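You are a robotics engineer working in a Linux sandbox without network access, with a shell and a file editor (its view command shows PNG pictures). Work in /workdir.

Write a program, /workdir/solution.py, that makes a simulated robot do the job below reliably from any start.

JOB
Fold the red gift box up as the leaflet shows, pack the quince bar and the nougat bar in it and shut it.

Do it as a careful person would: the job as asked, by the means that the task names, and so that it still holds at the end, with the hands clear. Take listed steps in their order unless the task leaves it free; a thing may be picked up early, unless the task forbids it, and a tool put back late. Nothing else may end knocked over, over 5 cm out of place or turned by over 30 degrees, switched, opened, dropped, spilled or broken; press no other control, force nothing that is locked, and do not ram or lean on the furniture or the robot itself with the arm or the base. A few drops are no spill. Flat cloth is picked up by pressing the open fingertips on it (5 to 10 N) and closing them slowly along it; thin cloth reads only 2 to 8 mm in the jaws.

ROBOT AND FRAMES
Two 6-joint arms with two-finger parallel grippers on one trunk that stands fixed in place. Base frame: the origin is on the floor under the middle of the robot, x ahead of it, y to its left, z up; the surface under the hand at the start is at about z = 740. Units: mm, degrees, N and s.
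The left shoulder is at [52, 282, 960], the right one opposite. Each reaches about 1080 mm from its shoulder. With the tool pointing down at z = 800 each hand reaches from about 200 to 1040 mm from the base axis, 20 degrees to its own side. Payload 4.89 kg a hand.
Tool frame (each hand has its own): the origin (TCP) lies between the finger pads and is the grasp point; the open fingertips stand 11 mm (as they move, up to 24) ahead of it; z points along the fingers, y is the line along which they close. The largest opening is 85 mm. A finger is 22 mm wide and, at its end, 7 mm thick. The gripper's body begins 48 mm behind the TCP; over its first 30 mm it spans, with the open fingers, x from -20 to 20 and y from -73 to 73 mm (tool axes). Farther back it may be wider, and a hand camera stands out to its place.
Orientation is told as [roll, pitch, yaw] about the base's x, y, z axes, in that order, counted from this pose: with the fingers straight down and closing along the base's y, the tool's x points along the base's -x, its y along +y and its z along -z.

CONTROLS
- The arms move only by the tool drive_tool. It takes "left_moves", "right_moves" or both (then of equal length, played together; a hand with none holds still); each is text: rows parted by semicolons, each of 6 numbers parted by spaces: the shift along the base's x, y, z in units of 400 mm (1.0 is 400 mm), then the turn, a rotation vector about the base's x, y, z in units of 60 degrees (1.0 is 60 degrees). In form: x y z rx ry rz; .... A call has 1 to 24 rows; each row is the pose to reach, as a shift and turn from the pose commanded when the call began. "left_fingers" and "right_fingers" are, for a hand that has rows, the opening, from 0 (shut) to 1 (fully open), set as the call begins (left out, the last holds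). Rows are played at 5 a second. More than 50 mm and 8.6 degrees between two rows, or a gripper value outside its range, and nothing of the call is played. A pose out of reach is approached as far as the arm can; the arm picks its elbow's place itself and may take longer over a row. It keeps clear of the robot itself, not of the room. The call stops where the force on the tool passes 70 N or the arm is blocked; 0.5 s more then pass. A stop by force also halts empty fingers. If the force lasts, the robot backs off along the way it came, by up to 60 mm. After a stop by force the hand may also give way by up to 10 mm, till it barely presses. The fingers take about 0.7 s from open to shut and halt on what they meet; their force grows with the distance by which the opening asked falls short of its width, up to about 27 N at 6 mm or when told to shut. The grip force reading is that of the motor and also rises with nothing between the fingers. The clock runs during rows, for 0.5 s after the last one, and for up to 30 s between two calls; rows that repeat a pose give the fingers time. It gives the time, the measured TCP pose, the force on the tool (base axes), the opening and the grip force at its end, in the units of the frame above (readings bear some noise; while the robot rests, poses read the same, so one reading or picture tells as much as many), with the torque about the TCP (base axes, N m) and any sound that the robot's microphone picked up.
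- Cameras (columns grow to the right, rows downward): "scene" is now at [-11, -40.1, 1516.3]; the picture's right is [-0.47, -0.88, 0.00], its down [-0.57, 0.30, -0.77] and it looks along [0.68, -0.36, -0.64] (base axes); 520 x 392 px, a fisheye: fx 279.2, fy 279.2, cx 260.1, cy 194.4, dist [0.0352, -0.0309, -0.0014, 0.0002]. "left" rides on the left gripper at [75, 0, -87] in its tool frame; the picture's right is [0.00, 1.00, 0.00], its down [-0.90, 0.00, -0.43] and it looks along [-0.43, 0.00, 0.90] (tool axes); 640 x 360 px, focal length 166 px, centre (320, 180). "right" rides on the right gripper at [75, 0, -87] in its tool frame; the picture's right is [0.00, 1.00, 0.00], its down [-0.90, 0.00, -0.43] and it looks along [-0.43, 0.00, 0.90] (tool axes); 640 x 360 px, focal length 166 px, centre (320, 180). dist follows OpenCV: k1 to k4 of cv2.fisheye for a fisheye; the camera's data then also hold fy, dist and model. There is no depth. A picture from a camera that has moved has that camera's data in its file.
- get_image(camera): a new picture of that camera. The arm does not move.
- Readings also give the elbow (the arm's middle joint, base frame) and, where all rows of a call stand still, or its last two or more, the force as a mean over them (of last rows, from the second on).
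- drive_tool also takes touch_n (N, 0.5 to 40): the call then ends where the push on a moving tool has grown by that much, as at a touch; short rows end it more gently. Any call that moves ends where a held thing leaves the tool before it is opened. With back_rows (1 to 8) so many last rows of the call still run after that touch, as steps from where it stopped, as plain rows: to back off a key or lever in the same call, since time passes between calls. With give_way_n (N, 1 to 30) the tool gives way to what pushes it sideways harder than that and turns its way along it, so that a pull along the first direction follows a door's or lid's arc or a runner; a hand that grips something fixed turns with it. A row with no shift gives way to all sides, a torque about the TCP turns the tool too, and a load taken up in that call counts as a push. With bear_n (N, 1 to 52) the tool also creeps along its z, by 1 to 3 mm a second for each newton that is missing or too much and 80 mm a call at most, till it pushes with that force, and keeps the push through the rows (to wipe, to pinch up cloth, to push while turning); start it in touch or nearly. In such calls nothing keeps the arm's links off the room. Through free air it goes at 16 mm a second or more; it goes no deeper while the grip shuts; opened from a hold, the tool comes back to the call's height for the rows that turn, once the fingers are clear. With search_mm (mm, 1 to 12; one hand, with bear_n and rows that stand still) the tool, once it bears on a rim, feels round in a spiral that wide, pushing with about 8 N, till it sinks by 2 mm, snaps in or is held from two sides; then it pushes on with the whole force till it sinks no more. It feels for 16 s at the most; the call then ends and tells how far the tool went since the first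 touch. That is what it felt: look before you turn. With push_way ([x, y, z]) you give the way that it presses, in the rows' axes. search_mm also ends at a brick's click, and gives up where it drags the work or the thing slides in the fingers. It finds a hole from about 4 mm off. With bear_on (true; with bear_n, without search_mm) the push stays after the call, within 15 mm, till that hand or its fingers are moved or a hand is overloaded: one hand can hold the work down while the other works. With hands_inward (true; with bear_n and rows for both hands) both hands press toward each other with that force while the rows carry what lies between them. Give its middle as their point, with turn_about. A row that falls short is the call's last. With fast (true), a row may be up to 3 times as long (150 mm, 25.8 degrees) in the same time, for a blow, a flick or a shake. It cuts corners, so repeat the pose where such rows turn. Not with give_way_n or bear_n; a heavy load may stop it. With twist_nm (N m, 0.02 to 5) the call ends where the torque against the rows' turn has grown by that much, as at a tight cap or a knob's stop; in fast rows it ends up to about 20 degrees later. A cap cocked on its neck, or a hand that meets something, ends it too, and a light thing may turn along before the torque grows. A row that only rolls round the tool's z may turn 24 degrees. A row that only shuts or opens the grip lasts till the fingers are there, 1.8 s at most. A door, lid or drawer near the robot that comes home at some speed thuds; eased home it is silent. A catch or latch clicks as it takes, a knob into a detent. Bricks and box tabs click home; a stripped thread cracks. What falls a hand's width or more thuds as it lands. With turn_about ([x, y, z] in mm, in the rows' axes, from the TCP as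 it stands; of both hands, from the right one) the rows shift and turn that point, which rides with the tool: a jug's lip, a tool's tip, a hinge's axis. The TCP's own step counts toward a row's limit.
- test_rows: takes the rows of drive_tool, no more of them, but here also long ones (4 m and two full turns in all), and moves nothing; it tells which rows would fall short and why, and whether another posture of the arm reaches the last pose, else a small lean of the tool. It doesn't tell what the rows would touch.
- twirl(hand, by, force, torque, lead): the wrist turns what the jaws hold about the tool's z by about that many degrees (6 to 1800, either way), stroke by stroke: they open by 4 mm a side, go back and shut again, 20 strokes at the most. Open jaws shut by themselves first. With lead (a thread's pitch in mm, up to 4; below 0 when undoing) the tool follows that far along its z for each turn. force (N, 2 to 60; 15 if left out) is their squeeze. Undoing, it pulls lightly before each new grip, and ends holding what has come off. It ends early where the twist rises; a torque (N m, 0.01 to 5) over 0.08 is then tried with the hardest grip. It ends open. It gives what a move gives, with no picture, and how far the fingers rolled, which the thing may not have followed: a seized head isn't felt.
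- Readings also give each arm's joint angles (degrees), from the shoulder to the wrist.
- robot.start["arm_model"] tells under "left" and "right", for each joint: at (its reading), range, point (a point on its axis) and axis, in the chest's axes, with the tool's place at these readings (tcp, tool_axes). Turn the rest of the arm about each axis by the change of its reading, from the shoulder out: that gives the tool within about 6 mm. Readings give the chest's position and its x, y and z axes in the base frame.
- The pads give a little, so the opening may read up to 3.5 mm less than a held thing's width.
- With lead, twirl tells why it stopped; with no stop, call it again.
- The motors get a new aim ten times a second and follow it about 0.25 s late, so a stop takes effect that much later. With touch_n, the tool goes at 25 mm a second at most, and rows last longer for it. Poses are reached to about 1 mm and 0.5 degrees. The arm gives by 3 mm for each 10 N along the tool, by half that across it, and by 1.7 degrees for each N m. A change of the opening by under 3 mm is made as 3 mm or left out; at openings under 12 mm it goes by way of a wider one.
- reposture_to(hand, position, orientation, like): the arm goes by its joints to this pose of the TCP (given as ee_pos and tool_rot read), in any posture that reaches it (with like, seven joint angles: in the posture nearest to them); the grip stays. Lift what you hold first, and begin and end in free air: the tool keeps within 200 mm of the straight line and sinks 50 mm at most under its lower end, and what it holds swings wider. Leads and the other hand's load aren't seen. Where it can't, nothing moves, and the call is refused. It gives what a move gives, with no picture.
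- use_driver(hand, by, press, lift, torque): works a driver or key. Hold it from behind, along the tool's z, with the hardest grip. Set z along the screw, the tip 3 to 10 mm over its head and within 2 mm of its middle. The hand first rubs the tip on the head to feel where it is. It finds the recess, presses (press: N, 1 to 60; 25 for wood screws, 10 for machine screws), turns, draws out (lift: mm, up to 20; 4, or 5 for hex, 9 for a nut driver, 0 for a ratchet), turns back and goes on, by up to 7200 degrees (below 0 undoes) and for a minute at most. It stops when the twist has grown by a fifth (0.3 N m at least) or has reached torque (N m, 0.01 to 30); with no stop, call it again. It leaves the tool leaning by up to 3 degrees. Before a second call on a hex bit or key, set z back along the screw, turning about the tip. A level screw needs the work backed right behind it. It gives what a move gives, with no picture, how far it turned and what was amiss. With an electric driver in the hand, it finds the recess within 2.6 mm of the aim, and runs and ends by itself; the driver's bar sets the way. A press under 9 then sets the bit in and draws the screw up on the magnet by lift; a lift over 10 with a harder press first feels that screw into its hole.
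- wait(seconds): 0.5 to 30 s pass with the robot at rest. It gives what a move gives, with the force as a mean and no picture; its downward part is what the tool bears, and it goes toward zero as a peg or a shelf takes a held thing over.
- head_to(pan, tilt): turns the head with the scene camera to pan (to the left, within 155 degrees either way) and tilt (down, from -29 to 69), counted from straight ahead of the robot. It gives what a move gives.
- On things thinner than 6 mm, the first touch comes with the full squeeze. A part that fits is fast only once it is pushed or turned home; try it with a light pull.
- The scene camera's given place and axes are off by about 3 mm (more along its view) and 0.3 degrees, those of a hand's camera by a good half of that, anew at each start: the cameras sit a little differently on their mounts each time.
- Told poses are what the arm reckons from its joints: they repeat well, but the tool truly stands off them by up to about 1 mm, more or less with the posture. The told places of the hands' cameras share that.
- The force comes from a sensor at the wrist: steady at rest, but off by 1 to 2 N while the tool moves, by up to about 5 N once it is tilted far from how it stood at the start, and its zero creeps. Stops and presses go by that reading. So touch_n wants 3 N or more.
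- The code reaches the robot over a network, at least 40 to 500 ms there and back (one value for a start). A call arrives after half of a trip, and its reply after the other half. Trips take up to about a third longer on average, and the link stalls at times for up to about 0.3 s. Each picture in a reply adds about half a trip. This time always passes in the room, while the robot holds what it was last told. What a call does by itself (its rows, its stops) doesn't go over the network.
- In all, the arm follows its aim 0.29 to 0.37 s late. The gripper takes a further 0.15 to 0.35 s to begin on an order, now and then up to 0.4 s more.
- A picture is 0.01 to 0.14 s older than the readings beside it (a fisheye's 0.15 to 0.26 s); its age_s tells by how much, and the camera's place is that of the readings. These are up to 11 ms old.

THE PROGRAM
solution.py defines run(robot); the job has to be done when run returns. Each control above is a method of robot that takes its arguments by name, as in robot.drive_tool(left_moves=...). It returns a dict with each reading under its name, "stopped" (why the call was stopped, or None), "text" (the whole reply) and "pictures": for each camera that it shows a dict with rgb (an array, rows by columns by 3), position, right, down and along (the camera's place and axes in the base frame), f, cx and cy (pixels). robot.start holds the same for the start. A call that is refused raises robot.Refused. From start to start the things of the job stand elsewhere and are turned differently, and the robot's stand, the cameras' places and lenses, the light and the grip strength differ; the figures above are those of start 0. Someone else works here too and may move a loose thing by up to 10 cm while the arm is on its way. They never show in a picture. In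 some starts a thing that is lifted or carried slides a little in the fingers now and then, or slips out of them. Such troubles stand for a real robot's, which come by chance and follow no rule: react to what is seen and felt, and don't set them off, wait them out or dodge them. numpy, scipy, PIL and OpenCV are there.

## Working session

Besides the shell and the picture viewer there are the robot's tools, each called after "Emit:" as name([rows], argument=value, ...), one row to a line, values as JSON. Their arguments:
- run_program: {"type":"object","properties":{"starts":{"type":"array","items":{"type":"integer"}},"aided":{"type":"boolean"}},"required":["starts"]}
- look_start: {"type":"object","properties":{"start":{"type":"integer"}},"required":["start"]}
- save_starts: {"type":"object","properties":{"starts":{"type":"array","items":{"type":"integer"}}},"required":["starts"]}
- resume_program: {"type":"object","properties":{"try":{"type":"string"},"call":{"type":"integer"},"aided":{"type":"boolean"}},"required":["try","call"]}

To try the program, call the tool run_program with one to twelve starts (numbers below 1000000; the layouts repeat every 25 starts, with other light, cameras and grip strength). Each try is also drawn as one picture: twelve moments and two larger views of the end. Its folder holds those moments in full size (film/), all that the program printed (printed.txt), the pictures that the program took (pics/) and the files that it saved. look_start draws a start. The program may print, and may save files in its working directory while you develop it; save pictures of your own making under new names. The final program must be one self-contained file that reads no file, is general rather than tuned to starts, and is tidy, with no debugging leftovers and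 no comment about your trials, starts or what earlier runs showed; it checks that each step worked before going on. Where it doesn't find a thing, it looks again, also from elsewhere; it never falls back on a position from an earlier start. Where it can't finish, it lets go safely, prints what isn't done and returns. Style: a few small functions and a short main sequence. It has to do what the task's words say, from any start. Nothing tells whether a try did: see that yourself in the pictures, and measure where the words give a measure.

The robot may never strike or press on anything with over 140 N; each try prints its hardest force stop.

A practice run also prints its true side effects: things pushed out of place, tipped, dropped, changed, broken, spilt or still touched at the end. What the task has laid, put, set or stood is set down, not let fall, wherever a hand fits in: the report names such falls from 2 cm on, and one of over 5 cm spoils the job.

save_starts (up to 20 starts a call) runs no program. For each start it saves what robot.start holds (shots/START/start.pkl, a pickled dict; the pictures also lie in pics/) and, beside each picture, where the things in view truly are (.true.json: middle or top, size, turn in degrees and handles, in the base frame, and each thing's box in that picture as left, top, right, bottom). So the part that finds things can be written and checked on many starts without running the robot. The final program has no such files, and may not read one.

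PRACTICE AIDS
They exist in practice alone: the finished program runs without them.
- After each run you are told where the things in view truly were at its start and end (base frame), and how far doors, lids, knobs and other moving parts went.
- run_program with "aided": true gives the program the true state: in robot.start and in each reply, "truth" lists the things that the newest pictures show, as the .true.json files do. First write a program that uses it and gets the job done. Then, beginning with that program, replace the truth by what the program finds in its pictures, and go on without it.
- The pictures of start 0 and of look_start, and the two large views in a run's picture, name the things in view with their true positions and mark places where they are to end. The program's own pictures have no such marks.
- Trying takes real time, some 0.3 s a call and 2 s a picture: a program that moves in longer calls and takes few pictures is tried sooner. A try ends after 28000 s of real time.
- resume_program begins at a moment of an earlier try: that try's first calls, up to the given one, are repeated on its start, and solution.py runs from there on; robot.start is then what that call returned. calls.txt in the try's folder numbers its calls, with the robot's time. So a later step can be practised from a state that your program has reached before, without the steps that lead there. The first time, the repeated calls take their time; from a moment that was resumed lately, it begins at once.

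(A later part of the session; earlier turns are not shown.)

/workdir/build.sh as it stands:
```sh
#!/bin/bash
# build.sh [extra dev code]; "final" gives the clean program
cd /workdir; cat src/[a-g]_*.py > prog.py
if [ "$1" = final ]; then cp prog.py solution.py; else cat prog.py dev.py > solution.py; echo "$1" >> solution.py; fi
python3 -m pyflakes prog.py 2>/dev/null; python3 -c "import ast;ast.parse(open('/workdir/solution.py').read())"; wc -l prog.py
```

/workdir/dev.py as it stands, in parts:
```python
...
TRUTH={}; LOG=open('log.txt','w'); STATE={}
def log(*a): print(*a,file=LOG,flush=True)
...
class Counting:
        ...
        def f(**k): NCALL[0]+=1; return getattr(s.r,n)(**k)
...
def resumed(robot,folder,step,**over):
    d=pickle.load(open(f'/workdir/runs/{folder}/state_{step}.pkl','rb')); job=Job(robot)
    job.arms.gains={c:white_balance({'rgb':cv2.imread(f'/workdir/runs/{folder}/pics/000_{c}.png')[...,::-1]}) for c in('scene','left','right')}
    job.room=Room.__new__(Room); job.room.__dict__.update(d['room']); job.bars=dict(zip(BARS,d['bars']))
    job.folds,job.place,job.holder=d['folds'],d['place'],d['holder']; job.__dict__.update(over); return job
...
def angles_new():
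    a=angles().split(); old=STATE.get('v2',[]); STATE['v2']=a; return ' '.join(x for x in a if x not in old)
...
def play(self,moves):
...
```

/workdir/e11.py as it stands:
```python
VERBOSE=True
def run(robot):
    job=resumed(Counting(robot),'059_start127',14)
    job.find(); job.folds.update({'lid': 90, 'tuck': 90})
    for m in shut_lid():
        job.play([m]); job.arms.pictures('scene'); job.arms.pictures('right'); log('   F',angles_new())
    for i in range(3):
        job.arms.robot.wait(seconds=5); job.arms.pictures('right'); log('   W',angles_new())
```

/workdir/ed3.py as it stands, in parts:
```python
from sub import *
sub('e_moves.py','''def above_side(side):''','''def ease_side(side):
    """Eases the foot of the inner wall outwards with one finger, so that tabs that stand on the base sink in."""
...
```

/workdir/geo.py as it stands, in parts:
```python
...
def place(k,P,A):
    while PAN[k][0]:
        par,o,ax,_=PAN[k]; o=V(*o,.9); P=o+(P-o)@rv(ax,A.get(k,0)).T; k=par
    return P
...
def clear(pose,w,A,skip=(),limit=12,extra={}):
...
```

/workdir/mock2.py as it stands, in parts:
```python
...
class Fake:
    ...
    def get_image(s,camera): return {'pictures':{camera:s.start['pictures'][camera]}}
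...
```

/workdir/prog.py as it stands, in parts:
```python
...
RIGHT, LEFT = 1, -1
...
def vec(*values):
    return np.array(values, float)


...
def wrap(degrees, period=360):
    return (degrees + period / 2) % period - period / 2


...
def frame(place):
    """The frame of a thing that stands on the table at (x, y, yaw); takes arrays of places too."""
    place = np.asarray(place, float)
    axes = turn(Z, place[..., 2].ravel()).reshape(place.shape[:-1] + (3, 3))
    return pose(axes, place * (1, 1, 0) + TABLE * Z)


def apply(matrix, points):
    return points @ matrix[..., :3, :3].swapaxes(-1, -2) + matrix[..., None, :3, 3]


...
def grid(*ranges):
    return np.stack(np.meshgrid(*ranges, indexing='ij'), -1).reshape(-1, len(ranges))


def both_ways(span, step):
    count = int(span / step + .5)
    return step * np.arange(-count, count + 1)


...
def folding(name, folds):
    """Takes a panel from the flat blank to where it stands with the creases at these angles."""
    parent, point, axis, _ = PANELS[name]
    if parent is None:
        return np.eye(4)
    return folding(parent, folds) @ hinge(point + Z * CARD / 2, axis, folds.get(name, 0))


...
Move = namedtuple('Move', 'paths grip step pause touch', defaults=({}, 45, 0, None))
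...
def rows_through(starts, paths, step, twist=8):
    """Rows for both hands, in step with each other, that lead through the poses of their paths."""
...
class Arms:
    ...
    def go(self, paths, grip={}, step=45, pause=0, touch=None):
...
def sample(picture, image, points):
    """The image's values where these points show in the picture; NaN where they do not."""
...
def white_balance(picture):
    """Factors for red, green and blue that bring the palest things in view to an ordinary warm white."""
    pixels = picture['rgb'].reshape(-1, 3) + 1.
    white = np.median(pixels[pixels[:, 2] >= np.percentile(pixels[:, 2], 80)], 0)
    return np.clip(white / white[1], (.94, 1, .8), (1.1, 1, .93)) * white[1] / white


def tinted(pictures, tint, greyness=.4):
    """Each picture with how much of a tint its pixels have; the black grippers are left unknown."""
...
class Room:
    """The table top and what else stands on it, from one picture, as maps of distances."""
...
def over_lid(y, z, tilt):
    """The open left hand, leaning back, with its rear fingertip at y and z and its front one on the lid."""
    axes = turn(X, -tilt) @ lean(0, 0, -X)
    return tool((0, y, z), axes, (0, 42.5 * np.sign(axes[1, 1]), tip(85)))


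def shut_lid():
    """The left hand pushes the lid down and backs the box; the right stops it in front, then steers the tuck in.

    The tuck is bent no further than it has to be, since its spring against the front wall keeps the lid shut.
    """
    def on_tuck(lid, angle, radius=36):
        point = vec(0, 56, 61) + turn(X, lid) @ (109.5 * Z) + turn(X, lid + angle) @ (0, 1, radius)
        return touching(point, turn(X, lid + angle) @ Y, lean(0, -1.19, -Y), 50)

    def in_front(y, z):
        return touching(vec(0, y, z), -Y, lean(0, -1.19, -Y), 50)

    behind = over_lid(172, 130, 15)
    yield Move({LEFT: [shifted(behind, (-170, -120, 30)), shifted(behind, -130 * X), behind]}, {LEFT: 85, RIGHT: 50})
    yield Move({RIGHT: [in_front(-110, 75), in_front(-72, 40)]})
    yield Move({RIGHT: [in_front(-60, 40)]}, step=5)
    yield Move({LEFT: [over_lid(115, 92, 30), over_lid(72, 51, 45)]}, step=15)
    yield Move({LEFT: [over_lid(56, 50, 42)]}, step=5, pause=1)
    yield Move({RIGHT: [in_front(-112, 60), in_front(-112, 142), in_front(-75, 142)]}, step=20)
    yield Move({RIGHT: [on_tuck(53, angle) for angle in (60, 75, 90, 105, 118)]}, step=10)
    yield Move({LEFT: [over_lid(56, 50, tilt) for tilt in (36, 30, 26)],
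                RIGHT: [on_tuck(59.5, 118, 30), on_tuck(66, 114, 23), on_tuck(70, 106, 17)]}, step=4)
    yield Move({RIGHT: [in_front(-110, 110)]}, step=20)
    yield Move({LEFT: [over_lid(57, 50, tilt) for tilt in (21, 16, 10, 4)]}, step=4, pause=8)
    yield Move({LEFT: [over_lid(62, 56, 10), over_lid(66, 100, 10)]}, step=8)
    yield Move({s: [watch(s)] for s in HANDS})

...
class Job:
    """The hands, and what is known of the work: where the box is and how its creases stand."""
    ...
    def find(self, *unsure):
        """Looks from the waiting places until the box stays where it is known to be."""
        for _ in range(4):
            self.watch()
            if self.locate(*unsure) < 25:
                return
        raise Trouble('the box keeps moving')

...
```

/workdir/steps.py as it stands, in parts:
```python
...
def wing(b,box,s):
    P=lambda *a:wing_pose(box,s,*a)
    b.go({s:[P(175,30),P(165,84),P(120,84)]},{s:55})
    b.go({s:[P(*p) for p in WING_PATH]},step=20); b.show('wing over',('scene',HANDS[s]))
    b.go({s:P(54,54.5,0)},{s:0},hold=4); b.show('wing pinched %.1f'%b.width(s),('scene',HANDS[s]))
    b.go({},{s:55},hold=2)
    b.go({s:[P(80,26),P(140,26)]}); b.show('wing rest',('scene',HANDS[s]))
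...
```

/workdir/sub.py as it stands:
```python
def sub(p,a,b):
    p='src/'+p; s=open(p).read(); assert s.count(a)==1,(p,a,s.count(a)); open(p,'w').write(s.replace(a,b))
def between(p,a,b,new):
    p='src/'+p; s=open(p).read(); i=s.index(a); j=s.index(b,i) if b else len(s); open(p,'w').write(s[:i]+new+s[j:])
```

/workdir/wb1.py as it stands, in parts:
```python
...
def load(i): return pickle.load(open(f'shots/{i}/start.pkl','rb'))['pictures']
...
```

View /workdir/v/a.png

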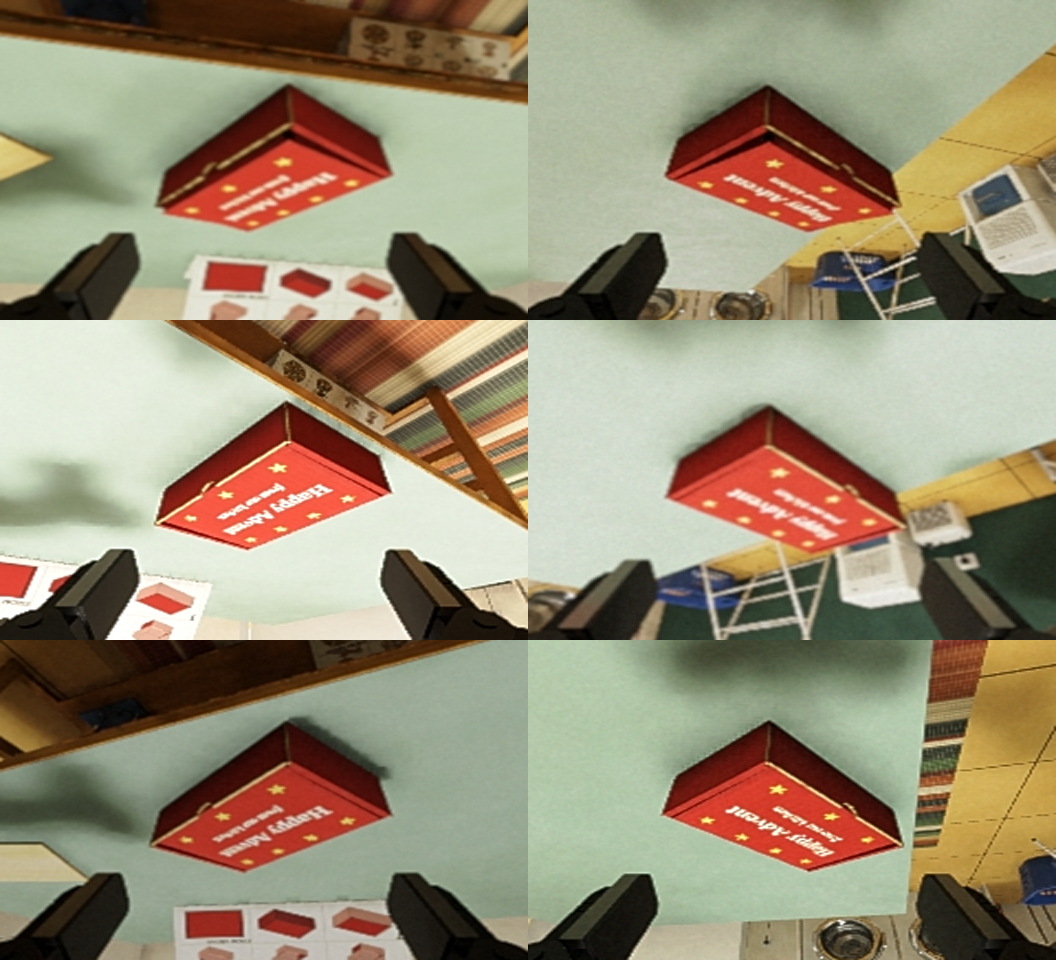

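Emit:
resume_program(try="runs/059_start127", call=290, aided=true)

```text
start 127: the program crashed; ended at 653 s after 2 calls; force stops 0; side effects: none; picture: runs/060_start127/film.png
truly, at the start (base frame, mm): red gift box middle [707.0, 56.0, 741.0], turned -102.0 degrees; quince bar middle [464.0, -151.0, 757.0], turned 179.0 degrees; red gift box inside top [711.0, 55.0, 742.0], turned -102.0 degrees; nougat bar middle [458.0, -235.0, 756.0], turned 172.0 degrees; red gift box left wall top middle [740.0, 206.0, 741.0], turned to 0.0 degrees (shut 90.0, open 0.0); red gift box left inner wall middle [747.0, 237.0, 741.0], turned to 0.0 degrees (shut 90.0, open 0.0); red gift box left outer wall middle [734.0, 174.0, 741.0], turned to -0.0 degrees (shut 90.0, open 0.0); red gift box left front ear middle [649.0, 184.0, 741.0], turned to -0.0 degrees (shut 90.0, open 0.0); red gift box left back ear middle [814.0, 148.0, 741.0], turned to 0.0 degrees (shut 90.0, open 0.0); red gift box front wall middle [624.0, 74.0, 741.0], turned to 0.0 degrees (shut 90.0, open 0.0); red gift box back wall middle [792.0, 37.0, 741.0], turned to -0.0 degrees (shut 90.0, open 0.0); red gift box left lid wing middle [898.0, 121.0, 741.0], turned to 0.0 degrees (shut 90.0, open 0.0); red gift box lid middle [874.0, 19.0, 741.0], turned to -0.0 degrees (shut 90.0, open 0.0); red gift box right front ear middle [601.0, -36.0, 741.0], turned to -0.0 degrees (shut 90.0, open 0.0); red gift box right inner wall middle [668.0, -125.0, 741.0], turned to 0.0 degrees (shut 90.0, open 0.0); sweets board middle [461.0, -193.0, 744.0], turned 176.0 degrees
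truly, at the end (base frame, mm): red gift box middle [646.0, 60.0, 741.0], turned -75.0 degrees; quince bar middle [641.0, 86.0, 751.0], turned -164.0 degrees; red gift box inside top [650.0, 61.0, 742.0], turned -75.0 degrees; nougat bar middle [657.0, 32.0, 750.0], turned -164.0 degrees; red gift box left lid wing middle [659.0, 148.0, 858.0], turned to 91.1 degrees (shut 90.0, open 0.0); red gift box right lid wing middle [701.0, -11.0, 858.0], turned to 91.3 degrees (shut 90.0, open 0.0); red gift box left wall top middle [623.0, 146.0, 801.0], turned to 90.0 degrees (shut 90.0, open 0.0); red gift box right wall top middle [668.0, -26.0, 801.0], turned to 87.9 degrees (shut 90.0, open 0.0); red gift box tuck flap middle [681.0, 69.0, 925.0], turned to 58.7 degrees (shut 90.0, open 0.0); red gift box left outer wall middle [623.0, 148.0, 771.0], turned to 89.6 degrees (shut 90.0, open 0.0); red gift box left inner wall middle [624.0, 143.0, 772.0], turned to 89.9 degrees (shut 90.0, open 0.0); red gift box right outer wall middle [669.0, -28.0, 771.0], turned to 89.6 degrees (shut 90.0, open 0.0); red gift box right inner wall middle [668.0, -24.0, 772.0], turned to 92.3 degrees (shut 90.0, open 0.0); red gift box front wall middle [592.0, 46.0, 771.0], turned to 89.8 degrees (shut 90.0, open 0.0); red gift box lid middle [702.0, 74.0, 856.0], turned to -0.9 degrees (shut 90.0, open 0.0); red gift box back wall middle [700.0, 74.0, 771.0], turned to 89.6 degrees (shut 90.0, open 0.0)
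truly, parts that move: red gift box left wall top turns from 90 (shut) to 0 (open) degrees: 0 at the start, 0 to 96.4 on the way, 90 at the end; red gift box left inner wall turns from 90 (shut) to 0 (open) degrees: 0 at the start, 0 to 107.4 on the way, 89.9 at the end; red gift box left outer wall turns from 90 (shut) to 0 (open) degrees: -0 at the start, -0 to 90.4 on the way, 89.6 at the end; red gift box left front ear turns from 90 (shut) to 0 (open) degrees: -0 at the start, -9.5 to 164.8 on the way, 89.5 at the end; red gift box left back ear turns from 90 (shut) to 0 (open) degrees: 0 at the start, -0.4 to 163.2 on the way, 89.5 at the end; red gift box front wall turns from 90 (shut) to 0 (open) degrees: 0 at the start, -16.2 to 145.4 on the way, 89.8 at the end; red gift box back wall turns from 90 (shut) to 0 (open) degrees: -0 at the start, -1.8 to 145 on the way, 89.6 at the end; red gift box left lid wing turns from 90 (shut) to 0 (open) degrees: 0 at the start, 0 to 172 on the way, 91.1 at the end
Traceback (most recent call last):
  File "solution.py", line 1462, in run
    job.find(); job.folds.update({'lid': 90, 'tuck': 90})
    ~~~~~~~~^^
  File "solution.py", line 995, in find
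    if self.locate(*unsure) < 25:
       ~~~~~~~~~~~^^^^^^^^^
  File "solution.py", line 1378, in locate
    m=_locate(self,*u); report(self,'at %s moved %.0f'%(self.place.round(),m)); return m
  File "solution.py", line 979, in locate
    self.look()
    ~~~~~~~~~^^
  File "solution.py", line 1365, in look
    _look(self)
    ~~~~~^^^^^^
  File "solution.py", line 974, in look
    self.pictures = self.arms.pictures('left', 'right')
                    ~~~~~~~~~~~~~~~~~~^^^^^^^^^^^^^^^^^
  File "solution.py", line 1349, in _pictures
    r=self.robot.get_image(camera=c); out.append({**r['pictures'][c],'rgb':r['pictures'][c]['rgb']*self.gains[c]})
                                                                                                   ~~~~~~~~~~^^^
KeyError: 'left'
```

```bash
cd /workdir; python3 - <<'EOF'
s=open('dev.py').read()
s=s.replace("job=Job(robot)\n    job.room=Room.__new__","job=Job(robot)\n    job.arms.gains={c:white_balance({'rgb':cv2.imread(f'/workdir/runs/{folder}/pics/000_{c}.png')[...,::-1]}) for c in('scene','left','right')}\n    job.room=Room.__new__")
open('dev.py','w').write(s)
EOF
ls runs/059_start127/pics | head -6; grep -n "gains" dev.py | cut -c1-120; ./build.sh "$(cat e11.py)"
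```

```text
000_left.json
000_left.png
000_right.json
000_right.png
000_scene.json
000_scene.png
10:        r=self.robot.get_image(camera=c); out.append({**r['pictures'][c],'rgb':r['pictures'][c]['rgb']*self.gains[c]}
95:    job.arms.gains={c:white_balance({'rgb':cv2.imread(f'/workdir/runs/{folder}/pics/000_{c}.png')[...,::-1]}) for c i
1339 prog.py
```

Emit:
resume_program(try="runs/059_start127", call=290, aided=true)

```text
start 127: the program ran to its end; ended at 715 s after 49 calls; force stops 0; side effects: none; picture: runs/061_start127/film.png
truly, at the start (base frame, mm): red gift box middle [707.0, 56.0, 741.0], turned -102.0 degrees; quince bar middle [464.0, -151.0, 757.0], turned 179.0 degrees; red gift box inside top [711.0, 55.0, 742.0], turned -102.0 degrees; nougat bar middle [458.0, -235.0, 756.0], turned 172.0 degrees; red gift box left wall top middle [740.0, 206.0, 741.0], turned to 0.0 degrees (shut 90.0, open 0.0); red gift box left inner wall middle [747.0, 237.0, 741.0], turned to 0.0 degrees (shut 90.0, open 0.0); red gift box left outer wall middle [734.0, 174.0, 741.0], turned to -0.0 degrees (shut 90.0, open 0.0); red gift box left front ear middle [649.0, 184.0, 741.0], turned to -0.0 degrees (shut 90.0, open 0.0); red gift box left back ear middle [814.0, 148.0, 741.0], turned to 0.0 degrees (shut 90.0, open 0.0); red gift box front wall middle [624.0, 74.0, 741.0], turned to 0.0 degrees (shut 90.0, open 0.0); red gift box back wall middle [792.0, 37.0, 741.0], turned to -0.0 degrees (shut 90.0, open 0.0); red gift box left lid wing middle [898.0, 121.0, 741.0], turned to 0.0 degrees (shut 90.0, open 0.0); red gift box lid middle [874.0, 19.0, 741.0], turned to -0.0 degrees (shut 90.0, open 0.0); red gift box right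 front ear middle [601.0, -36.0, 741.0], turned to -0.0 degrees (shut 90.0, open 0.0); red gift box right inner wall middle [668.0, -125.0, 741.0], turned to 0.0 degrees (shut 90.0, open 0.0); sweets board middle [461.0, -193.0, 744.0], turned 176.0 degrees
truly, at the end (base frame, mm): red gift box middle [649.0, 60.0, 741.0], turned -75.0 degrees; quince bar middle [638.0, 87.0, 751.0], turned -162.0 degrees; red gift box inside top [653.0, 61.0, 742.0], turned -75.0 degrees; nougat bar middle [649.0, 37.0, 750.0], turned -157.0 degrees; red gift box left wall top middle [627.0, 146.0, 801.0], turned to 89.6 degrees (shut 90.0, open 0.0); red gift box right wall top middle [672.0, -26.0, 801.0], turned to 87.8 degrees (shut 90.0, open 0.0); red gift box left lid wing middle [627.0, 139.0, 785.0], turned to 91.0 degrees (shut 90.0, open 0.0); red gift box right lid wing middle [668.0, -19.0, 785.0], turned to 91.2 degrees (shut 90.0, open 0.0); red gift box tuck flap middle [598.0, 47.0, 787.0], turned to 94.4 degrees (shut 90.0, open 0.0); red gift box left outer wall middle [626.0, 148.0, 771.0], turned to 89.5 degrees (shut 90.0, open 0.0); red gift box right outer wall middle [672.0, -28.0, 771.0], turned to 89.6 degrees (shut 90.0, open 0.0); red gift box right inner wall middle [671.0, -23.0, 772.0], turned to 91.5 degrees (shut 90.0, open 0.0); red gift box lid middle [652.0, 61.0, 807.0], turned to 84.2 degrees (shut 90.0, open 0.0); red gift box front wall middle [595.0, 46.0, 771.0], turned to 89.6 degrees (shut 90.0, open 0.0); red gift box back wall middle [704.0, 75.0, 771.0], turned to 89.1 degrees (shut 90.0, open 0.0); sweets board middle [461.0, -193.0, 744.0], turned 176.0 degrees
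truly, parts that move: red gift box left wall top turns from 90 (shut) to 0 (open) degrees: 0 at the start, 0 to 90 on the way, 89.6 at the end; red gift box left inner wall turns from 90 (shut) to 0 (open) degrees: 0 at the start, 0 to 89.9 on the way, 89.7 at the end; red gift box left outer wall turns from 90 (shut) to 0 (open) degrees: -0 at the start, -0 to 89.6 on the way, 89.5 at the end; red gift box left front ear turns from 90 (shut) to 0 (open) degrees: -0 at the start, -0 to 89.5 on the way, 89.5 at the end; red gift box left back ear turns from 90 (shut) to 0 (open) degrees: 0 at the start, 0 to 0 on the way, 0 at the end; red gift box front wall turns from 90 (shut) to 0 (open) degrees: 0 at the start, 0 to 91.3 on the way, 89.6 at the end; red gift box back wall turns from 90 (shut) to 0 (open) degrees: -0 at the start, -0 to 91.3 on the way, 89.1 at the end; red gift box left lid wing turns from 90 (shut) to 0 (open) degrees: 0 at the start, 0 to 91.1 on the way, 91 at the end
```

```bash
cd /workdir; cut -c1-200 runs/061_start127/log.txt; for s in 130 133 134 135 139 143 149 125 128; do python3 - <<EOF
import pickle
d=pickle.load(open('runs/059_start$s/state_14.pkl','rb')); print($s,d['folds'].get('back'))
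EOF
done
```

```text
   . t653 L [ 0. -1.  0.] 84.8 R [ 0. -0. -1.] 84.8 fw=90 lfe=90 liw=90 llw=91 low=90 lwt=90 rfe=90 riw=92 rlw=91 row=90 rwt=88 tf=59
  t653 at [649.  60. -75.] moved 4 q0.33 err [ 1.3  3.2 -0.1] bw=90 fw=90 liw=90 llw=91 low=90 lwt=90 riw=92 rlw=91 row=90 rwt=88 tf=59
   . t659 L [0. 0. 0.] 84.8 R [ 0. -0. -1.] 50.0 bw=90
   F bw=90 fw=90 liw=90 llw=91 low=90 lwt=90 riw=92 rlw=91 row=90 rwt=88 tf=59
   . t663 L [ 0.  0. -0.] 84.8 R [-1. -1. -2.] 50.0 
   F 
   . t664 L [ 0.  0. -0.] 84.8 R [-1. -0. -1.] 50.0 
   F 
   . t667 L [ 2. -0.  0.] 85.2 R [-1. -0. -2.] 50.0 bw=91 l=37
   F bw=91 l=38
   . t670 L [2. 1. 0.] 85.2 R [-1. -0. -1.] 50.0 fw=91 l=50 tf=58
   F fw=91 l=50 tf=58
   . t673 L [1. 1. 0.] 85.2 R [-0. -1. -2.] 50.0 l=48
   F liw=90 l=48
   . t676 L [ 2.  1. -0.] 85.2 R [-3.  0.  0.] 50.0 liw=90 l=53 tf=114
   F l=53 tf=114
   . t678 L [2. 1. 1.] 85.2 R [-1. -0. -2.] 50.0 fw=90 l=69 tf=104
   F fw=90 l=69 tf=104
   . t680 L [1. 1. 1.] 85.2 R [-0. -0. -2.] 50.0 
   F 
   . t685 L [-1.  2. 23.] 86.5 R [-0. -0. -2.] 50.0 bw=89 l=85 tf=94
   . t690 L [-1.  2. 23.] 86.5 R [-0. -0. -2.] 50.0 
   . t692 L [-1.  2. 23.] 86.5 R [-0. -0. -2.] 50.0 
   F bw=89 l=85 tf=94
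   >> 693.2 stopped in row 4 (left hand): the held thing left the tool; the commanded pose is now the measured one
   . t693 L [ 0. -0. -0.] 84.8 R [-0. -0. -2.] 50.0 l=84
   . t695 L [ 0. -0. -0.] 84.8 R [-0. -0. -2.] 50.0 
   F l=84
   . t698 L [ 0. -1.  0.] 84.8 R [-0. -1. -1.] 50.0 
   F 
   W 
   W 
   W 
130 86
133 86
134 88
135 88
139 88
143 90
149 88
125 86
128 86
```

```bash
cd /workdir; cat > e11.py <<'EOF'
def where(job,tag):
    T={}
    for c in ('scene','left','right'):
        r=job.arms.robot.get_image(camera=c); T.update({t['name'].replace('red gift box ',''):t for t in r.get('truth',[])})
    inv=np.linalg.inv(frame(job.place)); out=[]
    for n in ('red gift box','quince bar','nougat bar','front wall','back wall'):
        if n in T: out+=[n[:3],(inv@(*T[n]['centre'],1))[:3],*(['%.1f'%wrap(T[n]['yaw']-job.place[2],90)] if 'wall' not in n else [])]
    TRUTH.clear(); TRUTH.update(T); r=job.arms.reading
    log(tag,*out,'L',np.round(r['left_ft_force']@frame(job.place)[:3,:3]),'R',np.round(r['right_ft_force']@frame(job.place)[:3,:3]),angles_new())
def run(robot):
    job=resumed(Counting(robot),'059_start127',14)
    job.find(); job.folds.update({'lid': 90, 'tuck': 90})
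    for i,m in enumerate(shut_lid()):
        if i==9:
            for p in m.paths[LEFT]: job.play([Move({LEFT:[p]},step=4)]); where(job,' 9')
            break
        job.play([m]); where(job,i)
EOF
./build.sh "$(cat e11.py)"; grep -n "^#15" -A12 runs/041_start64/log.txt | cut -c1-200 | head -30
```

```text
1339 prog.py
84:#15 shut the lid call 318
85-  t635 at [687. 173. -74.] moved 4 q0.37 err [ 0.9  0.4 -0.2] 
86-  t676 at [686. 173. -74.] moved 1 q0.37 err [ 1.3 -0.   0.2] bw=89 fw=90 liw=91 llw=88 low=90 lwt=89 l=84 rlw=92 row=90 rwt=90 tf=95
87-    measure share 0.16
88-TROUBLE Trouble('the lid does not stay shut') call 341
89:#15 shut the lid call 343
90-  t683 at [686. 173. -74.] moved 0 q0.37 err [1.5 0.  0.2] fw=90 llw=88 low=90 lwt=89 l=84 rlw=92 row=90 rwt=90 tf=95
91-  t726 at [686. 173. -74.] moved 0 q0.36 err [0.5 0.1 0.3] 
92-    measure share 0.16
93-TROUBLE Trouble('the lid does not stay shut') call 366
94:#15 shut the lid call 368
95-  t733 at [686. 172. -74.] moved 0 q0.37 err [ 0.6 -0.   0.2] 
96-  t777 at [686. 172. -74.] moved 0 q0.37 err [1.  0.7 0.2] fw=89 llw=88 low=90 lwt=89 l=84 rlw=92 row=90 rwt=90 tf=94
97-    measure share 0.16
98-TROUBLE Trouble('the lid does not stay shut') call 391
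99:#15 shut the lid call 393
100-  t784 at [686. 172. -74.] moved 0 q0.37 err [1.  1.  0.2] 
101-  t828 at [686. 172. -74.] moved 0 q0.36 err [1.1 0.8 0.3] 
102-    measure share 0.16
103-TROUBLE Trouble('the lid does not stay shut') call 416
104:#15 shut the lid call 418
105-  t836 at [686. 172. -74.] moved 1 q0.36 err [1.  0.3 0.3] 
106-  t879 at [686. 172. -74.] moved 0 q0.37 err [1.1 0.2 0.4] 
107-    measure share 0.16
108-TROUBLE Trouble('the lid does not stay shut') call 441
```

Emit:
resume_program(try="runs/059_start127", call=290, aided=true)

```text
start 127: the program ran to its end; ended at 688 s after 56 calls; force stops 0; side effects: gift box back is still touched; gift box lid is still touched; picture: runs/062_start127/film.png
truly, at the start (base frame, mm): red gift box middle [707.0, 56.0, 741.0], turned -102.0 degrees; quince bar middle [464.0, -151.0, 757.0], turned 179.0 degrees; red gift box inside top [711.0, 55.0, 742.0], turned -102.0 degrees; nougat bar middle [458.0, -235.0, 756.0], turned 172.0 degrees; red gift box left wall top middle [740.0, 206.0, 741.0], turned to 0.0 degrees (shut 90.0, open 0.0); red gift box left inner wall middle [747.0, 237.0, 741.0], turned to 0.0 degrees (shut 90.0, open 0.0); red gift box left outer wall middle [734.0, 174.0, 741.0], turned to -0.0 degrees (shut 90.0, open 0.0); red gift box left front ear middle [649.0, 184.0, 741.0], turned to -0.0 degrees (shut 90.0, open 0.0); red gift box left back ear middle [814.0, 148.0, 741.0], turned to 0.0 degrees (shut 90.0, open 0.0); red gift box front wall middle [624.0, 74.0, 741.0], turned to 0.0 degrees (shut 90.0, open 0.0); red gift box back wall middle [792.0, 37.0, 741.0], turned to -0.0 degrees (shut 90.0, open 0.0); red gift box left lid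 wing middle [898.0, 121.0, 741.0], turned to 0.0 degrees (shut 90.0, open 0.0); red gift box lid middle [874.0, 19.0, 741.0], turned to -0.0 degrees (shut 90.0, open 0.0); red gift box right front ear middle [601.0, -36.0, 741.0], turned to -0.0 degrees (shut 90.0, open 0.0); red gift box right inner wall middle [668.0, -125.0, 741.0], turned to 0.0 degrees (shut 90.0, open 0.0); sweets board middle [461.0, -193.0, 744.0], turned 176.0 degrees
truly, at the end (base frame, mm): red gift box lid middle [652.0, 61.0, 807.0], turned to 85.8 degrees (shut 90.0, open 0.0); red gift box back wall middle [704.0, 74.0, 771.0], turned to 88.1 degrees (shut 90.0, open 0.0); red gift box tuck flap middle [598.0, 47.0, 786.0], turned to 92.8 degrees (shut 90.0, open 0.0); red gift box front wall middle [594.0, 46.0, 771.0], turned to 89.6 degrees (shut 90.0, open 0.0); red gift box left lid wing middle [628.0, 140.0, 785.0], turned to 91.0 degrees (shut 90.0, open 0.0); red gift box right wall top middle [671.0, -26.0, 801.0], turned to 87.9 degrees (shut 90.0, open 0.0); red gift box left wall top middle [626.0, 146.0, 801.0], turned to 89.3 degrees (shut 90.0, open 0.0); red gift box left inner wall middle [627.0, 144.0, 772.0], turned to 90.0 degrees (shut 90.0, open 0.0); red gift box right outer wall middle [671.0, -28.0, 771.0], turned to 89.5 degrees (shut 90.0, open 0.0); red gift box left outer wall middle [626.0, 148.0, 771.0], turned to 89.5 degrees (shut 90.0, open 0.0); sweets board middle [461.0, -193.0, 744.0], turned 176.0 degrees
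truly, parts that move: red gift box left wall top turns from 90 (shut) to 0 (open) degrees: 0 at the start, 0 to 90 on the way, 89.3 at the end; red gift box left inner wall turns from 90 (shut) to 0 (open) degrees: 0 at the start, 0 to 90 on the way, 90 at the end; red gift box left outer wall turns from 90 (shut) to 0 (open) degrees: -0 at the start, -0 to 89.6 on the way, 89.5 at the end; red gift box left front ear turns from 90 (shut) to 0 (open) degrees: -0 at the start, -0 to 89.5 on the way, 89.5 at the end; red gift box left back ear turns from 90 (shut) to 0 (open) degrees: 0 at the start, 0 to 0 on the way, 0 at the end; red gift box front wall turns from 90 (shut) to 0 (open) degrees: 0 at the start, 0 to 91.3 on the way, 89.6 at the end; red gift box back wall turns from 90 (shut) to 0 (open) degrees: -0 at the start, -0 to 91.3 on the way, 88.1 at the end; red gift box left lid wing turns from 90 (shut) to 0 (open) degrees: 0 at the start, 0 to 91.1 on the way, 91 at the end
```

```bash
cd /workdir; sed -E 's/ +/ /g; s/\[ /[/g' runs/062_start127/log.txt | cut -c1-260; ls runs/062_start127/pics | tr '\n' ' '
```

```text
 t653 at [649. 60. -75.] moved 4 q0.33 err [1.3 3.2 -0.1] bw=90 fw=90 liw=90 llw=91 low=90 lwt=90 riw=92 rlw=91 row=90 rwt=88 tf=59
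0 red [-1.3 -3.2 1. ] 0.1 qui [-27.7 -1.4 11. ] 1.1 nou [28.6 0.2 10. ] 1.1 fro [-1.6 -59. 31. ] bac [-1. 52.6 31. ] L [0. 0. -0.] R [0. 0. -1.] bw=90 fw=90 liw=90 llw=91 low=90 lwt=90 riw=92 rlw=91 row=90 rwt=88 tf=59
1 red [-1.3 -3.2 1. ] 0.1 qui [-27.7 -1.4 11. ] 1.1 nou [28.6 0.2 10. ] 1.1 fro [-1.6 -59. 31. ] bac [-1. 52.6 31. ] L [0. 0. -0.] R [0. -0. -1.] 
2 red [-1.3 -3.2 1. ] 0.1 qui [-27.7 -1.4 11. ] 1.1 nou [28.6 0.2 10. ] 1.1 fro [-1.6 -59. 31. ] bac [-0.7 53.5 31. ] L [0. 1. -0.] R [-0. -1. -1.] 
3 red [-1.3 -3.2 1. ] 0.1 qui [-27.7 -1.4 11. ] 1.1 nou [28.6 0.2 10. ] 1.1 fro [-1.6 -59. 31. ] bac [-1.2 51.6 31. ] L [0. 2. 1.] R [-0. -1. -1.] bw=91 l=37
4 red [-1.8 -1. 4. ] 0.1 fro [-1.6 -59. 31. ] bac [-1.2 51.6 38. ] L [-0. 2. -0.] R [0. -1. -1.] fw=91 lwt=89 l=50 tf=58
5 red [-1.1 -6.4 1. ] 0.1 qui [-30. -10.1 11. ] 2.1 nou [21.8 -13.5 10. ] 9.1 fro [-1.2 -61.2 31. ] bac [-0.8 49.4 31. ] L [-1. 1. 0.] R [0. -0. -2.] l=49 riw=91 rwt=88
6 red [-2.2 1.2 1. ] 0.1 qui [-31.1 -2.5 11. ] 2.1 nou [21. -5. 10.] 9.1 fro [-1.3 -53.9 31. ] bac [-1.9 57. 31. ] L [-0. 2. -0.] R [0. -3. 1.] l=54 tf=116
7 red [-1.2 0.9 1. ] 0.1 nou [21. -5. 10.] 9.1 fro [-1.6 -54.9 31. ] bac [-0.9 56.7 31. ] L [-1. 2. 2.] R [0. -1. -2.] fw=90 l=69 tf=104
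8 red [-0.5 -0.3 1. ] -0.9 fro [-1.1 -57.1 31. ] bac [-0.5 54.5 31. ] L [-0. 1. 0.] R [-0. 0. -2.] l=70
 9 red [-0.5 -0.3 1. ] -0.9 fro [-1.1 -57.1 31. ] bac [-0.5 54.5 31. ] L [0. 1. 1.] R [0. 0. -2.] l=74 tf=102
 9 red [-0.5 -0.3 1. ] -0.9 fro [-1.1 -57.1 31. ] bac [-0.5 54.5 31. ] L [0. 1. 1.] R [-0. -1. -1.] l=80 tf=98
 9 red [-0.5 -0.3 1. ] -0.9 fro [-1.1 -57.1 31. ] bac [-0.5 54.5 31. ] L [0. 0. 9.] R [-0. -1. -1.] l=82 tf=96
 9 fro [-1.1 -57.1 31. ] bac [0.1 56.4 31. ] L [-2. -1. 22.] R [-0. -0. -1.] bw=88 l=86 rwt=88 tf=93
338_left.json 338_left.png 339_right.json 339_right.png 340_scene.json 340_scene.png 342_scene.json 342_scene.png 343_left.json 343_left.png 344_right.json 344_right.png 346_scene.json 346_scene.png 347_left.json 347_left.png 348_right.json 348_right.png 350_scene.json 350_scene.png 351_left.json 351_left.png 352_right.json 352_right.png 354_scene.json 354_scene.png 355_left.json 355_left.png 356_right.json 356_right.png 358_scene.json 358_scene.png 359_left.json 359_left.png 360_right.json 360_right.png 362_scene.json 362_scene.png 363_left.json 363_left.png 364_right.json 364_right.png 366_scene.json 366_scene.png 367_left.json 367_left.png 368_right.json 368_right.png 370_scene.json 370_scene.png 371_left.json 371_left.png 372_right.json 372_right.png 374_scene.json 374_scene.png 375_left.json 375_left.png 376_right.json 376_right.png 378_scene.json 378_scene.png 379_left.json 379_left.png 380_right.json 380_right.png 382_scene.json 382_scene.png 383_left.json 383_left.png 384_right.json 384_right.png 386_scene.json 386_scene.png 387_left.json 387_left.png 388_right.json 388_right.png 390_scene.json 390_scene.png 391_left.json 391_left.png 392_right.json 392_right.png 
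```

```bash
cd /workdir
cat > ed1.py <<'EOF'
from sub import *
sub('e_moves.py',"[over_lid(115, 92, 30), over_lid(72, 51, 45)]}, step=15)","[over_lid(112, 109, 30), over_lid(67, 69, 42)]}, step=15)")
EOF
python3 ed1.py; python3 - <<'EOF'
s=open('/workdir/e11.py').read()
s=s[:s.index('def run')]+'''def run(robot):
    job=resumed(Counting(robot),FOLDER,14)
    job.find(); job.folds.update({'lid': 90, 'tuck': 90})
    for i,m in enumerate(shut_lid()):
        job.play([m])
        if i>=2: where(job,i)
'''
open('/workdir/e11.py','w').write(s)
EOF
./build.sh "FOLDER='059_start127'
$(cat e11.py)"
cat > ls1.py <<'EOF'
from prog import *
import glob,json,sys,re
def pic(f):
    d=json.load(open(f[:-4]+'.json')); return {**{k:np.array(v) if isinstance(v,list) else v for k,v in d.items()},'rgb':cv2.imread(f)[...,::-1]}
def last(run):
    fs=sorted(glob.glob(f'runs/{run}/pics/*.png')); L=[f for f in fs if 'left' in f][-1]; n=int(L.split('/')[-1].split('_')[0])
    R=min((f for f in fs if 'right' in f),key=lambda f:abs(int(f.split('/')[-1].split('_')[0])-n))
    at=re.findall(r'at \[\s*(\S+)\s+(\S+)\s+(\S+?)\s*\]',open(f'runs/{run}/log.txt').read())[-1]
    return [pic(L),pic(R)],vec(*map(float,at))
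def likeness(pictures,place,lid):
    spots=apply(frame(place)@folding('lid',{'back':90,'lid':lid}),grid(both_ways(70,2),170+both_ways(44,2),[0]))
    prints=[sample(p,tinted([p],red)[0][1],spots) for p in pictures]
    return np.nan_to_num(np.corrcoef(prints)[0,1])
if __name__=='__main__':
  for run in sorted(glob.glob('runs/0[3-6]*')):
    run=run[5:]
    try:
        t=open(f'runs/{run}/log.txt').read()
        if '#15' not in t or t.split('#15')[-1].count(' at [')<2: continue
    except Exception: continue
    P,place=last(run); A=np.arange(30,99); s=np.array([likeness(P,place,a) for a in A])
    far=s[np.abs(A-A[s.argmax()])>4].max()
    print(run,A[s.argmax()],'%.2f'%s.max(),'second %.2f'%far,'true',re.findall(r' l=(\d+)',t)[-1:], 'at91 %.2f'%s[A==91][0])
EOF
python3 ls1.py
```

```text
1339 prog.py
041_start51 93 0.64 second 0.44 true ['91'] at91 0.56
041_start53 92 0.84 second 0.67 true ['91'] at91 0.80
041_start55 49 0.61 second 0.57 true ['91'] at91 0.45
041_start58 92 0.87 second 0.68 true ['91'] at91 0.86
041_start64 82 0.75 second 0.68 true ['84'] at91 0.37
041_start68 91 0.77 second 0.70 true ['91'] at91 0.77
041_start69 90 0.82 second 0.79 true ['91'] at91 0.81
045_start80 47 0.76 second 0.66 true ['63'] at91 0.00
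045_start89 92 0.82 second 0.55 true ['91'] at91 0.76
045_start91 91 0.88 second 0.68 true ['91'] at91 0.88
045_start92 93 0.94 second 0.69 true ['91'] at91 0.85
045_start93 49 0.83 second 0.76 true ['91'] at91 0.76
045_start99 91 0.84 second 0.76 true ['91'] at91 0.84
054_start104 92 0.89 second 0.76 true ['91'] at91 0.85
054_start111 93 0.80 second 0.58 true ['91'] at91 0.73
054_start117 93 0.70 second 0.60 true ['91'] at91 0.61
054_start120 92 0.90 second 0.68 true ['91'] at91 0.89
054_start122 91 0.85 second 0.68 true ['91'] at91 0.85
059_start125 91 0.88 second 0.71 true [] at91 0.88
059_start127 82 0.87 second 0.82 true [] at91 0.49
059_start128 41 0.73 second 0.69 true [] at91 0.64
059_start130 91 0.85 second 0.81 true [] at91 0.85
059_start133 92 0.95 second 0.73 true [] at91 0.93
059_start134 91 0.90 second 0.71 true [] at91 0.90
059_start135 50 0.56 second 0.48 true [] at91 0.48
059_start139 47 0.68 second 0.64 true [] at91 0.64
059_start143 90 0.77 second 0.69 true [] at91 0.77
059_start149 93 0.92 second 0.64 true [] at91 0.81
numpy/lib/_function_base_impl.py:3065: RuntimeWarning: invalid value encountered in divide
  c /= stddev[:, None]
numpy/lib/_function_base_impl.py:3066: RuntimeWarning: invalid value encountered in divide
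  c /= stddev[None, :]
```

Emit:
resume_program(try="runs/059_start127", call=290, aided=true)

```text
start 127: the program ran to its end; ended at 698 s after 48 calls; force stops 0; side effects: none; picture: runs/063_start127/film.png
truly, at the start (base frame, mm): red gift box middle [707.0, 56.0, 741.0], turned -102.0 degrees; quince bar middle [464.0, -151.0, 757.0], turned 179.0 degrees; red gift box inside top [711.0, 55.0, 742.0], turned -102.0 degrees; nougat bar middle [458.0, -235.0, 756.0], turned 172.0 degrees; red gift box left wall top middle [740.0, 206.0, 741.0], turned to 0.0 degrees (shut 90.0, open 0.0); red gift box left inner wall middle [747.0, 237.0, 741.0], turned to 0.0 degrees (shut 90.0, open 0.0); red gift box left outer wall middle [734.0, 174.0, 741.0], turned to -0.0 degrees (shut 90.0, open 0.0); red gift box left front ear middle [649.0, 184.0, 741.0], turned to -0.0 degrees (shut 90.0, open 0.0); red gift box left back ear middle [814.0, 148.0, 741.0], turned to 0.0 degrees (shut 90.0, open 0.0); red gift box front wall middle [624.0, 74.0, 741.0], turned to 0.0 degrees (shut 90.0, open 0.0); red gift box back wall middle [792.0, 37.0, 741.0], turned to -0.0 degrees (shut 90.0, open 0.0); red gift box left lid wing middle [898.0, 121.0, 741.0], turned to 0.0 degrees (shut 90.0, open 0.0); red gift box lid middle [874.0, 19.0, 741.0], turned to -0.0 degrees (shut 90.0, open 0.0); red gift box right front ear middle [601.0, -36.0, 741.0], turned to -0.0 degrees (shut 90.0, open 0.0); red gift box right inner wall middle [668.0, -125.0, 741.0], turned to 0.0 degrees (shut 90.0, open 0.0); sweets board middle [461.0, -193.0, 744.0], turned 176.0 degrees
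truly, at the end (base frame, mm): red gift box left wall top middle [626.0, 149.0, 801.0], turned to 89.4 degrees (shut 90.0, open 0.0); red gift box right wall top middle [670.0, -23.0, 801.0], turned to 87.5 degrees (shut 90.0, open 0.0); red gift box left lid wing middle [627.0, 142.0, 776.0], turned to 91.0 degrees (shut 90.0, open 0.0); red gift box right lid wing middle [668.0, -17.0, 776.0], turned to 91.2 degrees (shut 90.0, open 0.0); red gift box left outer wall middle [625.0, 151.0, 771.0], turned to 89.6 degrees (shut 90.0, open 0.0); red gift box left inner wall middle [626.0, 146.0, 772.0], turned to 89.9 degrees (shut 90.0, open 0.0); red gift box right outer wall middle [671.0, -25.0, 771.0], turned to 89.6 degrees (shut 90.0, open 0.0); red gift box right inner wall middle [669.0, -20.0, 772.0], turned to 91.8 degrees (shut 90.0, open 0.0); red gift box lid middle [648.0, 63.0, 799.0], turned to 90.9 degrees (shut 90.0, open 0.0); red gift box front wall middle [593.0, 49.0, 771.0], turned to 89.2 degrees (shut 90.0, open 0.0); sweets board middle [461.0, -193.0, 744.0], turned 176.0 degrees
truly, parts that move: red gift box left wall top turns from 90 (shut) to 0 (open) degrees: 0 at the start, 0 to 90 on the way, 89.4 at the end; red gift box left inner wall turns from 90 (shut) to 0 (open) degrees: 0 at the start, 0 to 89.9 on the way, 89.9 at the end; red gift box left outer wall turns from 90 (shut) to 0 (open) degrees: -0 at the start, -0 to 89.6 on the way, 89.6 at the end; red gift box left front ear turns from 90 (shut) to 0 (open) degrees: -0 at the start, -0 to 89.5 on the way, 89.5 at the end; red gift box left back ear turns from 90 (shut) to 0 (open) degrees: 0 at the start, 0 to 0 on the way, 0 at the end; red gift box front wall turns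 from 90 (shut) to 0 (open) degrees: 0 at the start, 0 to 90.9 on the way, 89.2 at the end; red gift box back wall turns from 90 (shut) to 0 (open) degrees: -0 at the start, -0 to 91.3 on the way, 91.2 at the end; red gift box left lid wing turns from 90 (shut) to 0 (open) degrees: 0 at the start, 0 to 91.1 on the way, 91 at the end
```

```bash
cd /workdir; sed -E 's/ +/ /g; s/\[ /[/g' runs/063_start127/log.txt | cut -c1-230; cat > ls2.py <<'EOF'
from ls1 import *
rows=[]
for run in '059_start135','059_start128','059_start139','041_start55','059_start127','059_start130':
    P,place=last(run); spots=apply(frame(place)@folding('lid',{'back':90,'lid':91}),grid(both_ways(90,1),170+both_ways(60,1),[0])).reshape(181,121,3)
    rows.append(np.vstack([np.nan_to_num(np.stack([sample(p,p['rgb'][...,k].astype(float),spots) for k in(2,1,0)],-1)).swapaxes(0,1)[::-1] for p in P]))
cv2.imwrite('v/a.png',np.hstack(rows).astype(np.uint8))
EOF
python3 ls2.py
```

```text
 t653 at [649. 60. -75.] moved 4 q0.33 err [1.3 3.2 -0.1] bw=90 fw=90 liw=90 llw=91 low=90 lwt=90 riw=92 rlw=91 row=90 rwt=88 tf=59
2 red [-1.3 -3.2 1. ] 0.1 qui [-27.7 -1.4 11. ] 1.1 nou [28.6 0.2 10. ] 1.1 fro [-1.6 -59. 31. ] bac [-1. 52.6 31. ] L [-0. 1. 0.] R [0. -1. -1.] bw=90 fw=90 liw=90 llw=91 low=90 lwt=90 riw=92 rlw=91 row=90 rwt=88 tf=59
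3 red [-3.8 -4.6 1. ] 0.1 qui [-31. -9.8 11. ] 0.1 nou [21.6 -10.3 11. ] 3.1 fro [-3.8 -59.4 31. ] bac [-4.4 51.4 31. ] L [0. 2. 0.] R [0. -1. -1.] bw=91 fw=91 lwt=89 l=35 tf=58
4 red [-3.8 -4.6 1. ] 0.1 fro [-3.8 -59.4 31. ] bac [-4.4 51.4 31. ] L [-1. 2. 1.] R [0. -1. -1.] l=50
5 red [-3.8 -4.6 1. ] 0.1 qui [-31. -9.8 11. ] 0.1 nou [21.6 -10.3 10. ] 3.1 fro [-4.1 -60.4 31. ] bac [-3.4 51.2 31. ] L [-0. 1. 1.] R [0. -1. -2.] riw=92 rwt=88
6 red [-4.1 1.7 1. ] 0.1 qui [-31.1 -2.5 11. ] 0.1 nou [21.5 -3.1 10. ] 3.1 fro [-4.2 -53.1 31. ] bac [-3.8 57.5 31. ] L [-0. 2. 0.] R [-0. -3. 0.] l=54 tf=114
7 red [-4.1 1.7 1. ] 0.1 qui [-30.4 -3.8 11. ] 0.1 fro [-3.8 -55.3 31. ] bac [-4.1 56.5 31. ] L [-1. 3. 2.] R [-0. -1. -2.] fw=90 l=69 tf=104
8 red [-3.7 -0.5 1. ] 0.1 fro [-4. -56.3 31. ] bac [-3.4 55.3 31. ] L [-0. 1. 1.] R [0. -0. -2.] 
9 red [-3.7 -0.5 1. ] -0.9 fro [-4.3 -57.3 31. ] bac [-3.4 55.3 31. ] L [-1. 0. 4.] R [0. -0. -2.] fw=89 l=91 riw=92 tf=89
10 red [-3.7 -0.5 1. ] -0.9 fro [-4.3 -57.3 31. ] bac [-3.4 55.3 31. ] L [0. 0. 0.] R [0. -0. -2.] 
11 red [-3.7 -0.5 1. ] -0.9 fro [-4.3 -57.3 31. ] bac [-3.4 55.3 31. ] L [2. 0. 0.] R [0. 0. -1.] rlw=91
```

View /workdir/v/a.png

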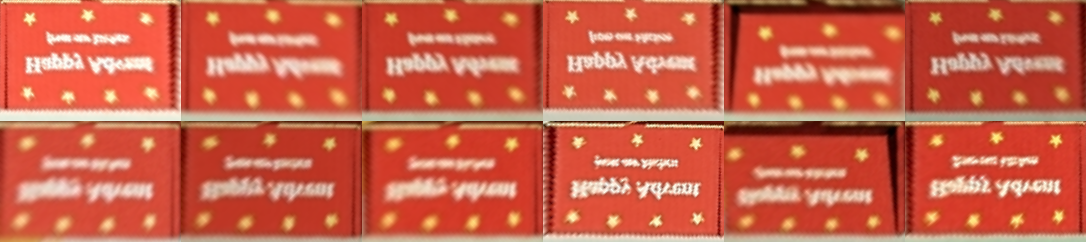

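```bash
cd /workdir; python3 - <<'EOF'
s=open('/workdir/e11.py').read()
s=s[:s.index('def run')]+'''def run(robot):
    job=resumed(Counting(robot),FOLDER,14)
    job.find(); job.folds.update({'lid': 90, 'tuck': 90})
    for i,m in enumerate(shut_lid()):
        if i in (3,4):
            rows=rows_through(job.arms.aim,{LEFT:[frame(job.place)@p for p in m.paths[LEFT]]},7)[LEFT]
            for r in rows[3 if i==3 else 0:]:
                job.arms.go({LEFT:[r]},step=15); where(job,'%d %s'%(i,(np.linalg.inv(frame(job.place))@r@(0,-42.5,11,1))[1:3].round()))
        else: job.play([m])
        if i==4: break
'''
open('/workdir/e12.py','w').write(s)
EOF
./build.sh "FOLDER='059_start127'
$(cat e12.py)"
```

```text
1339 prog.py
```

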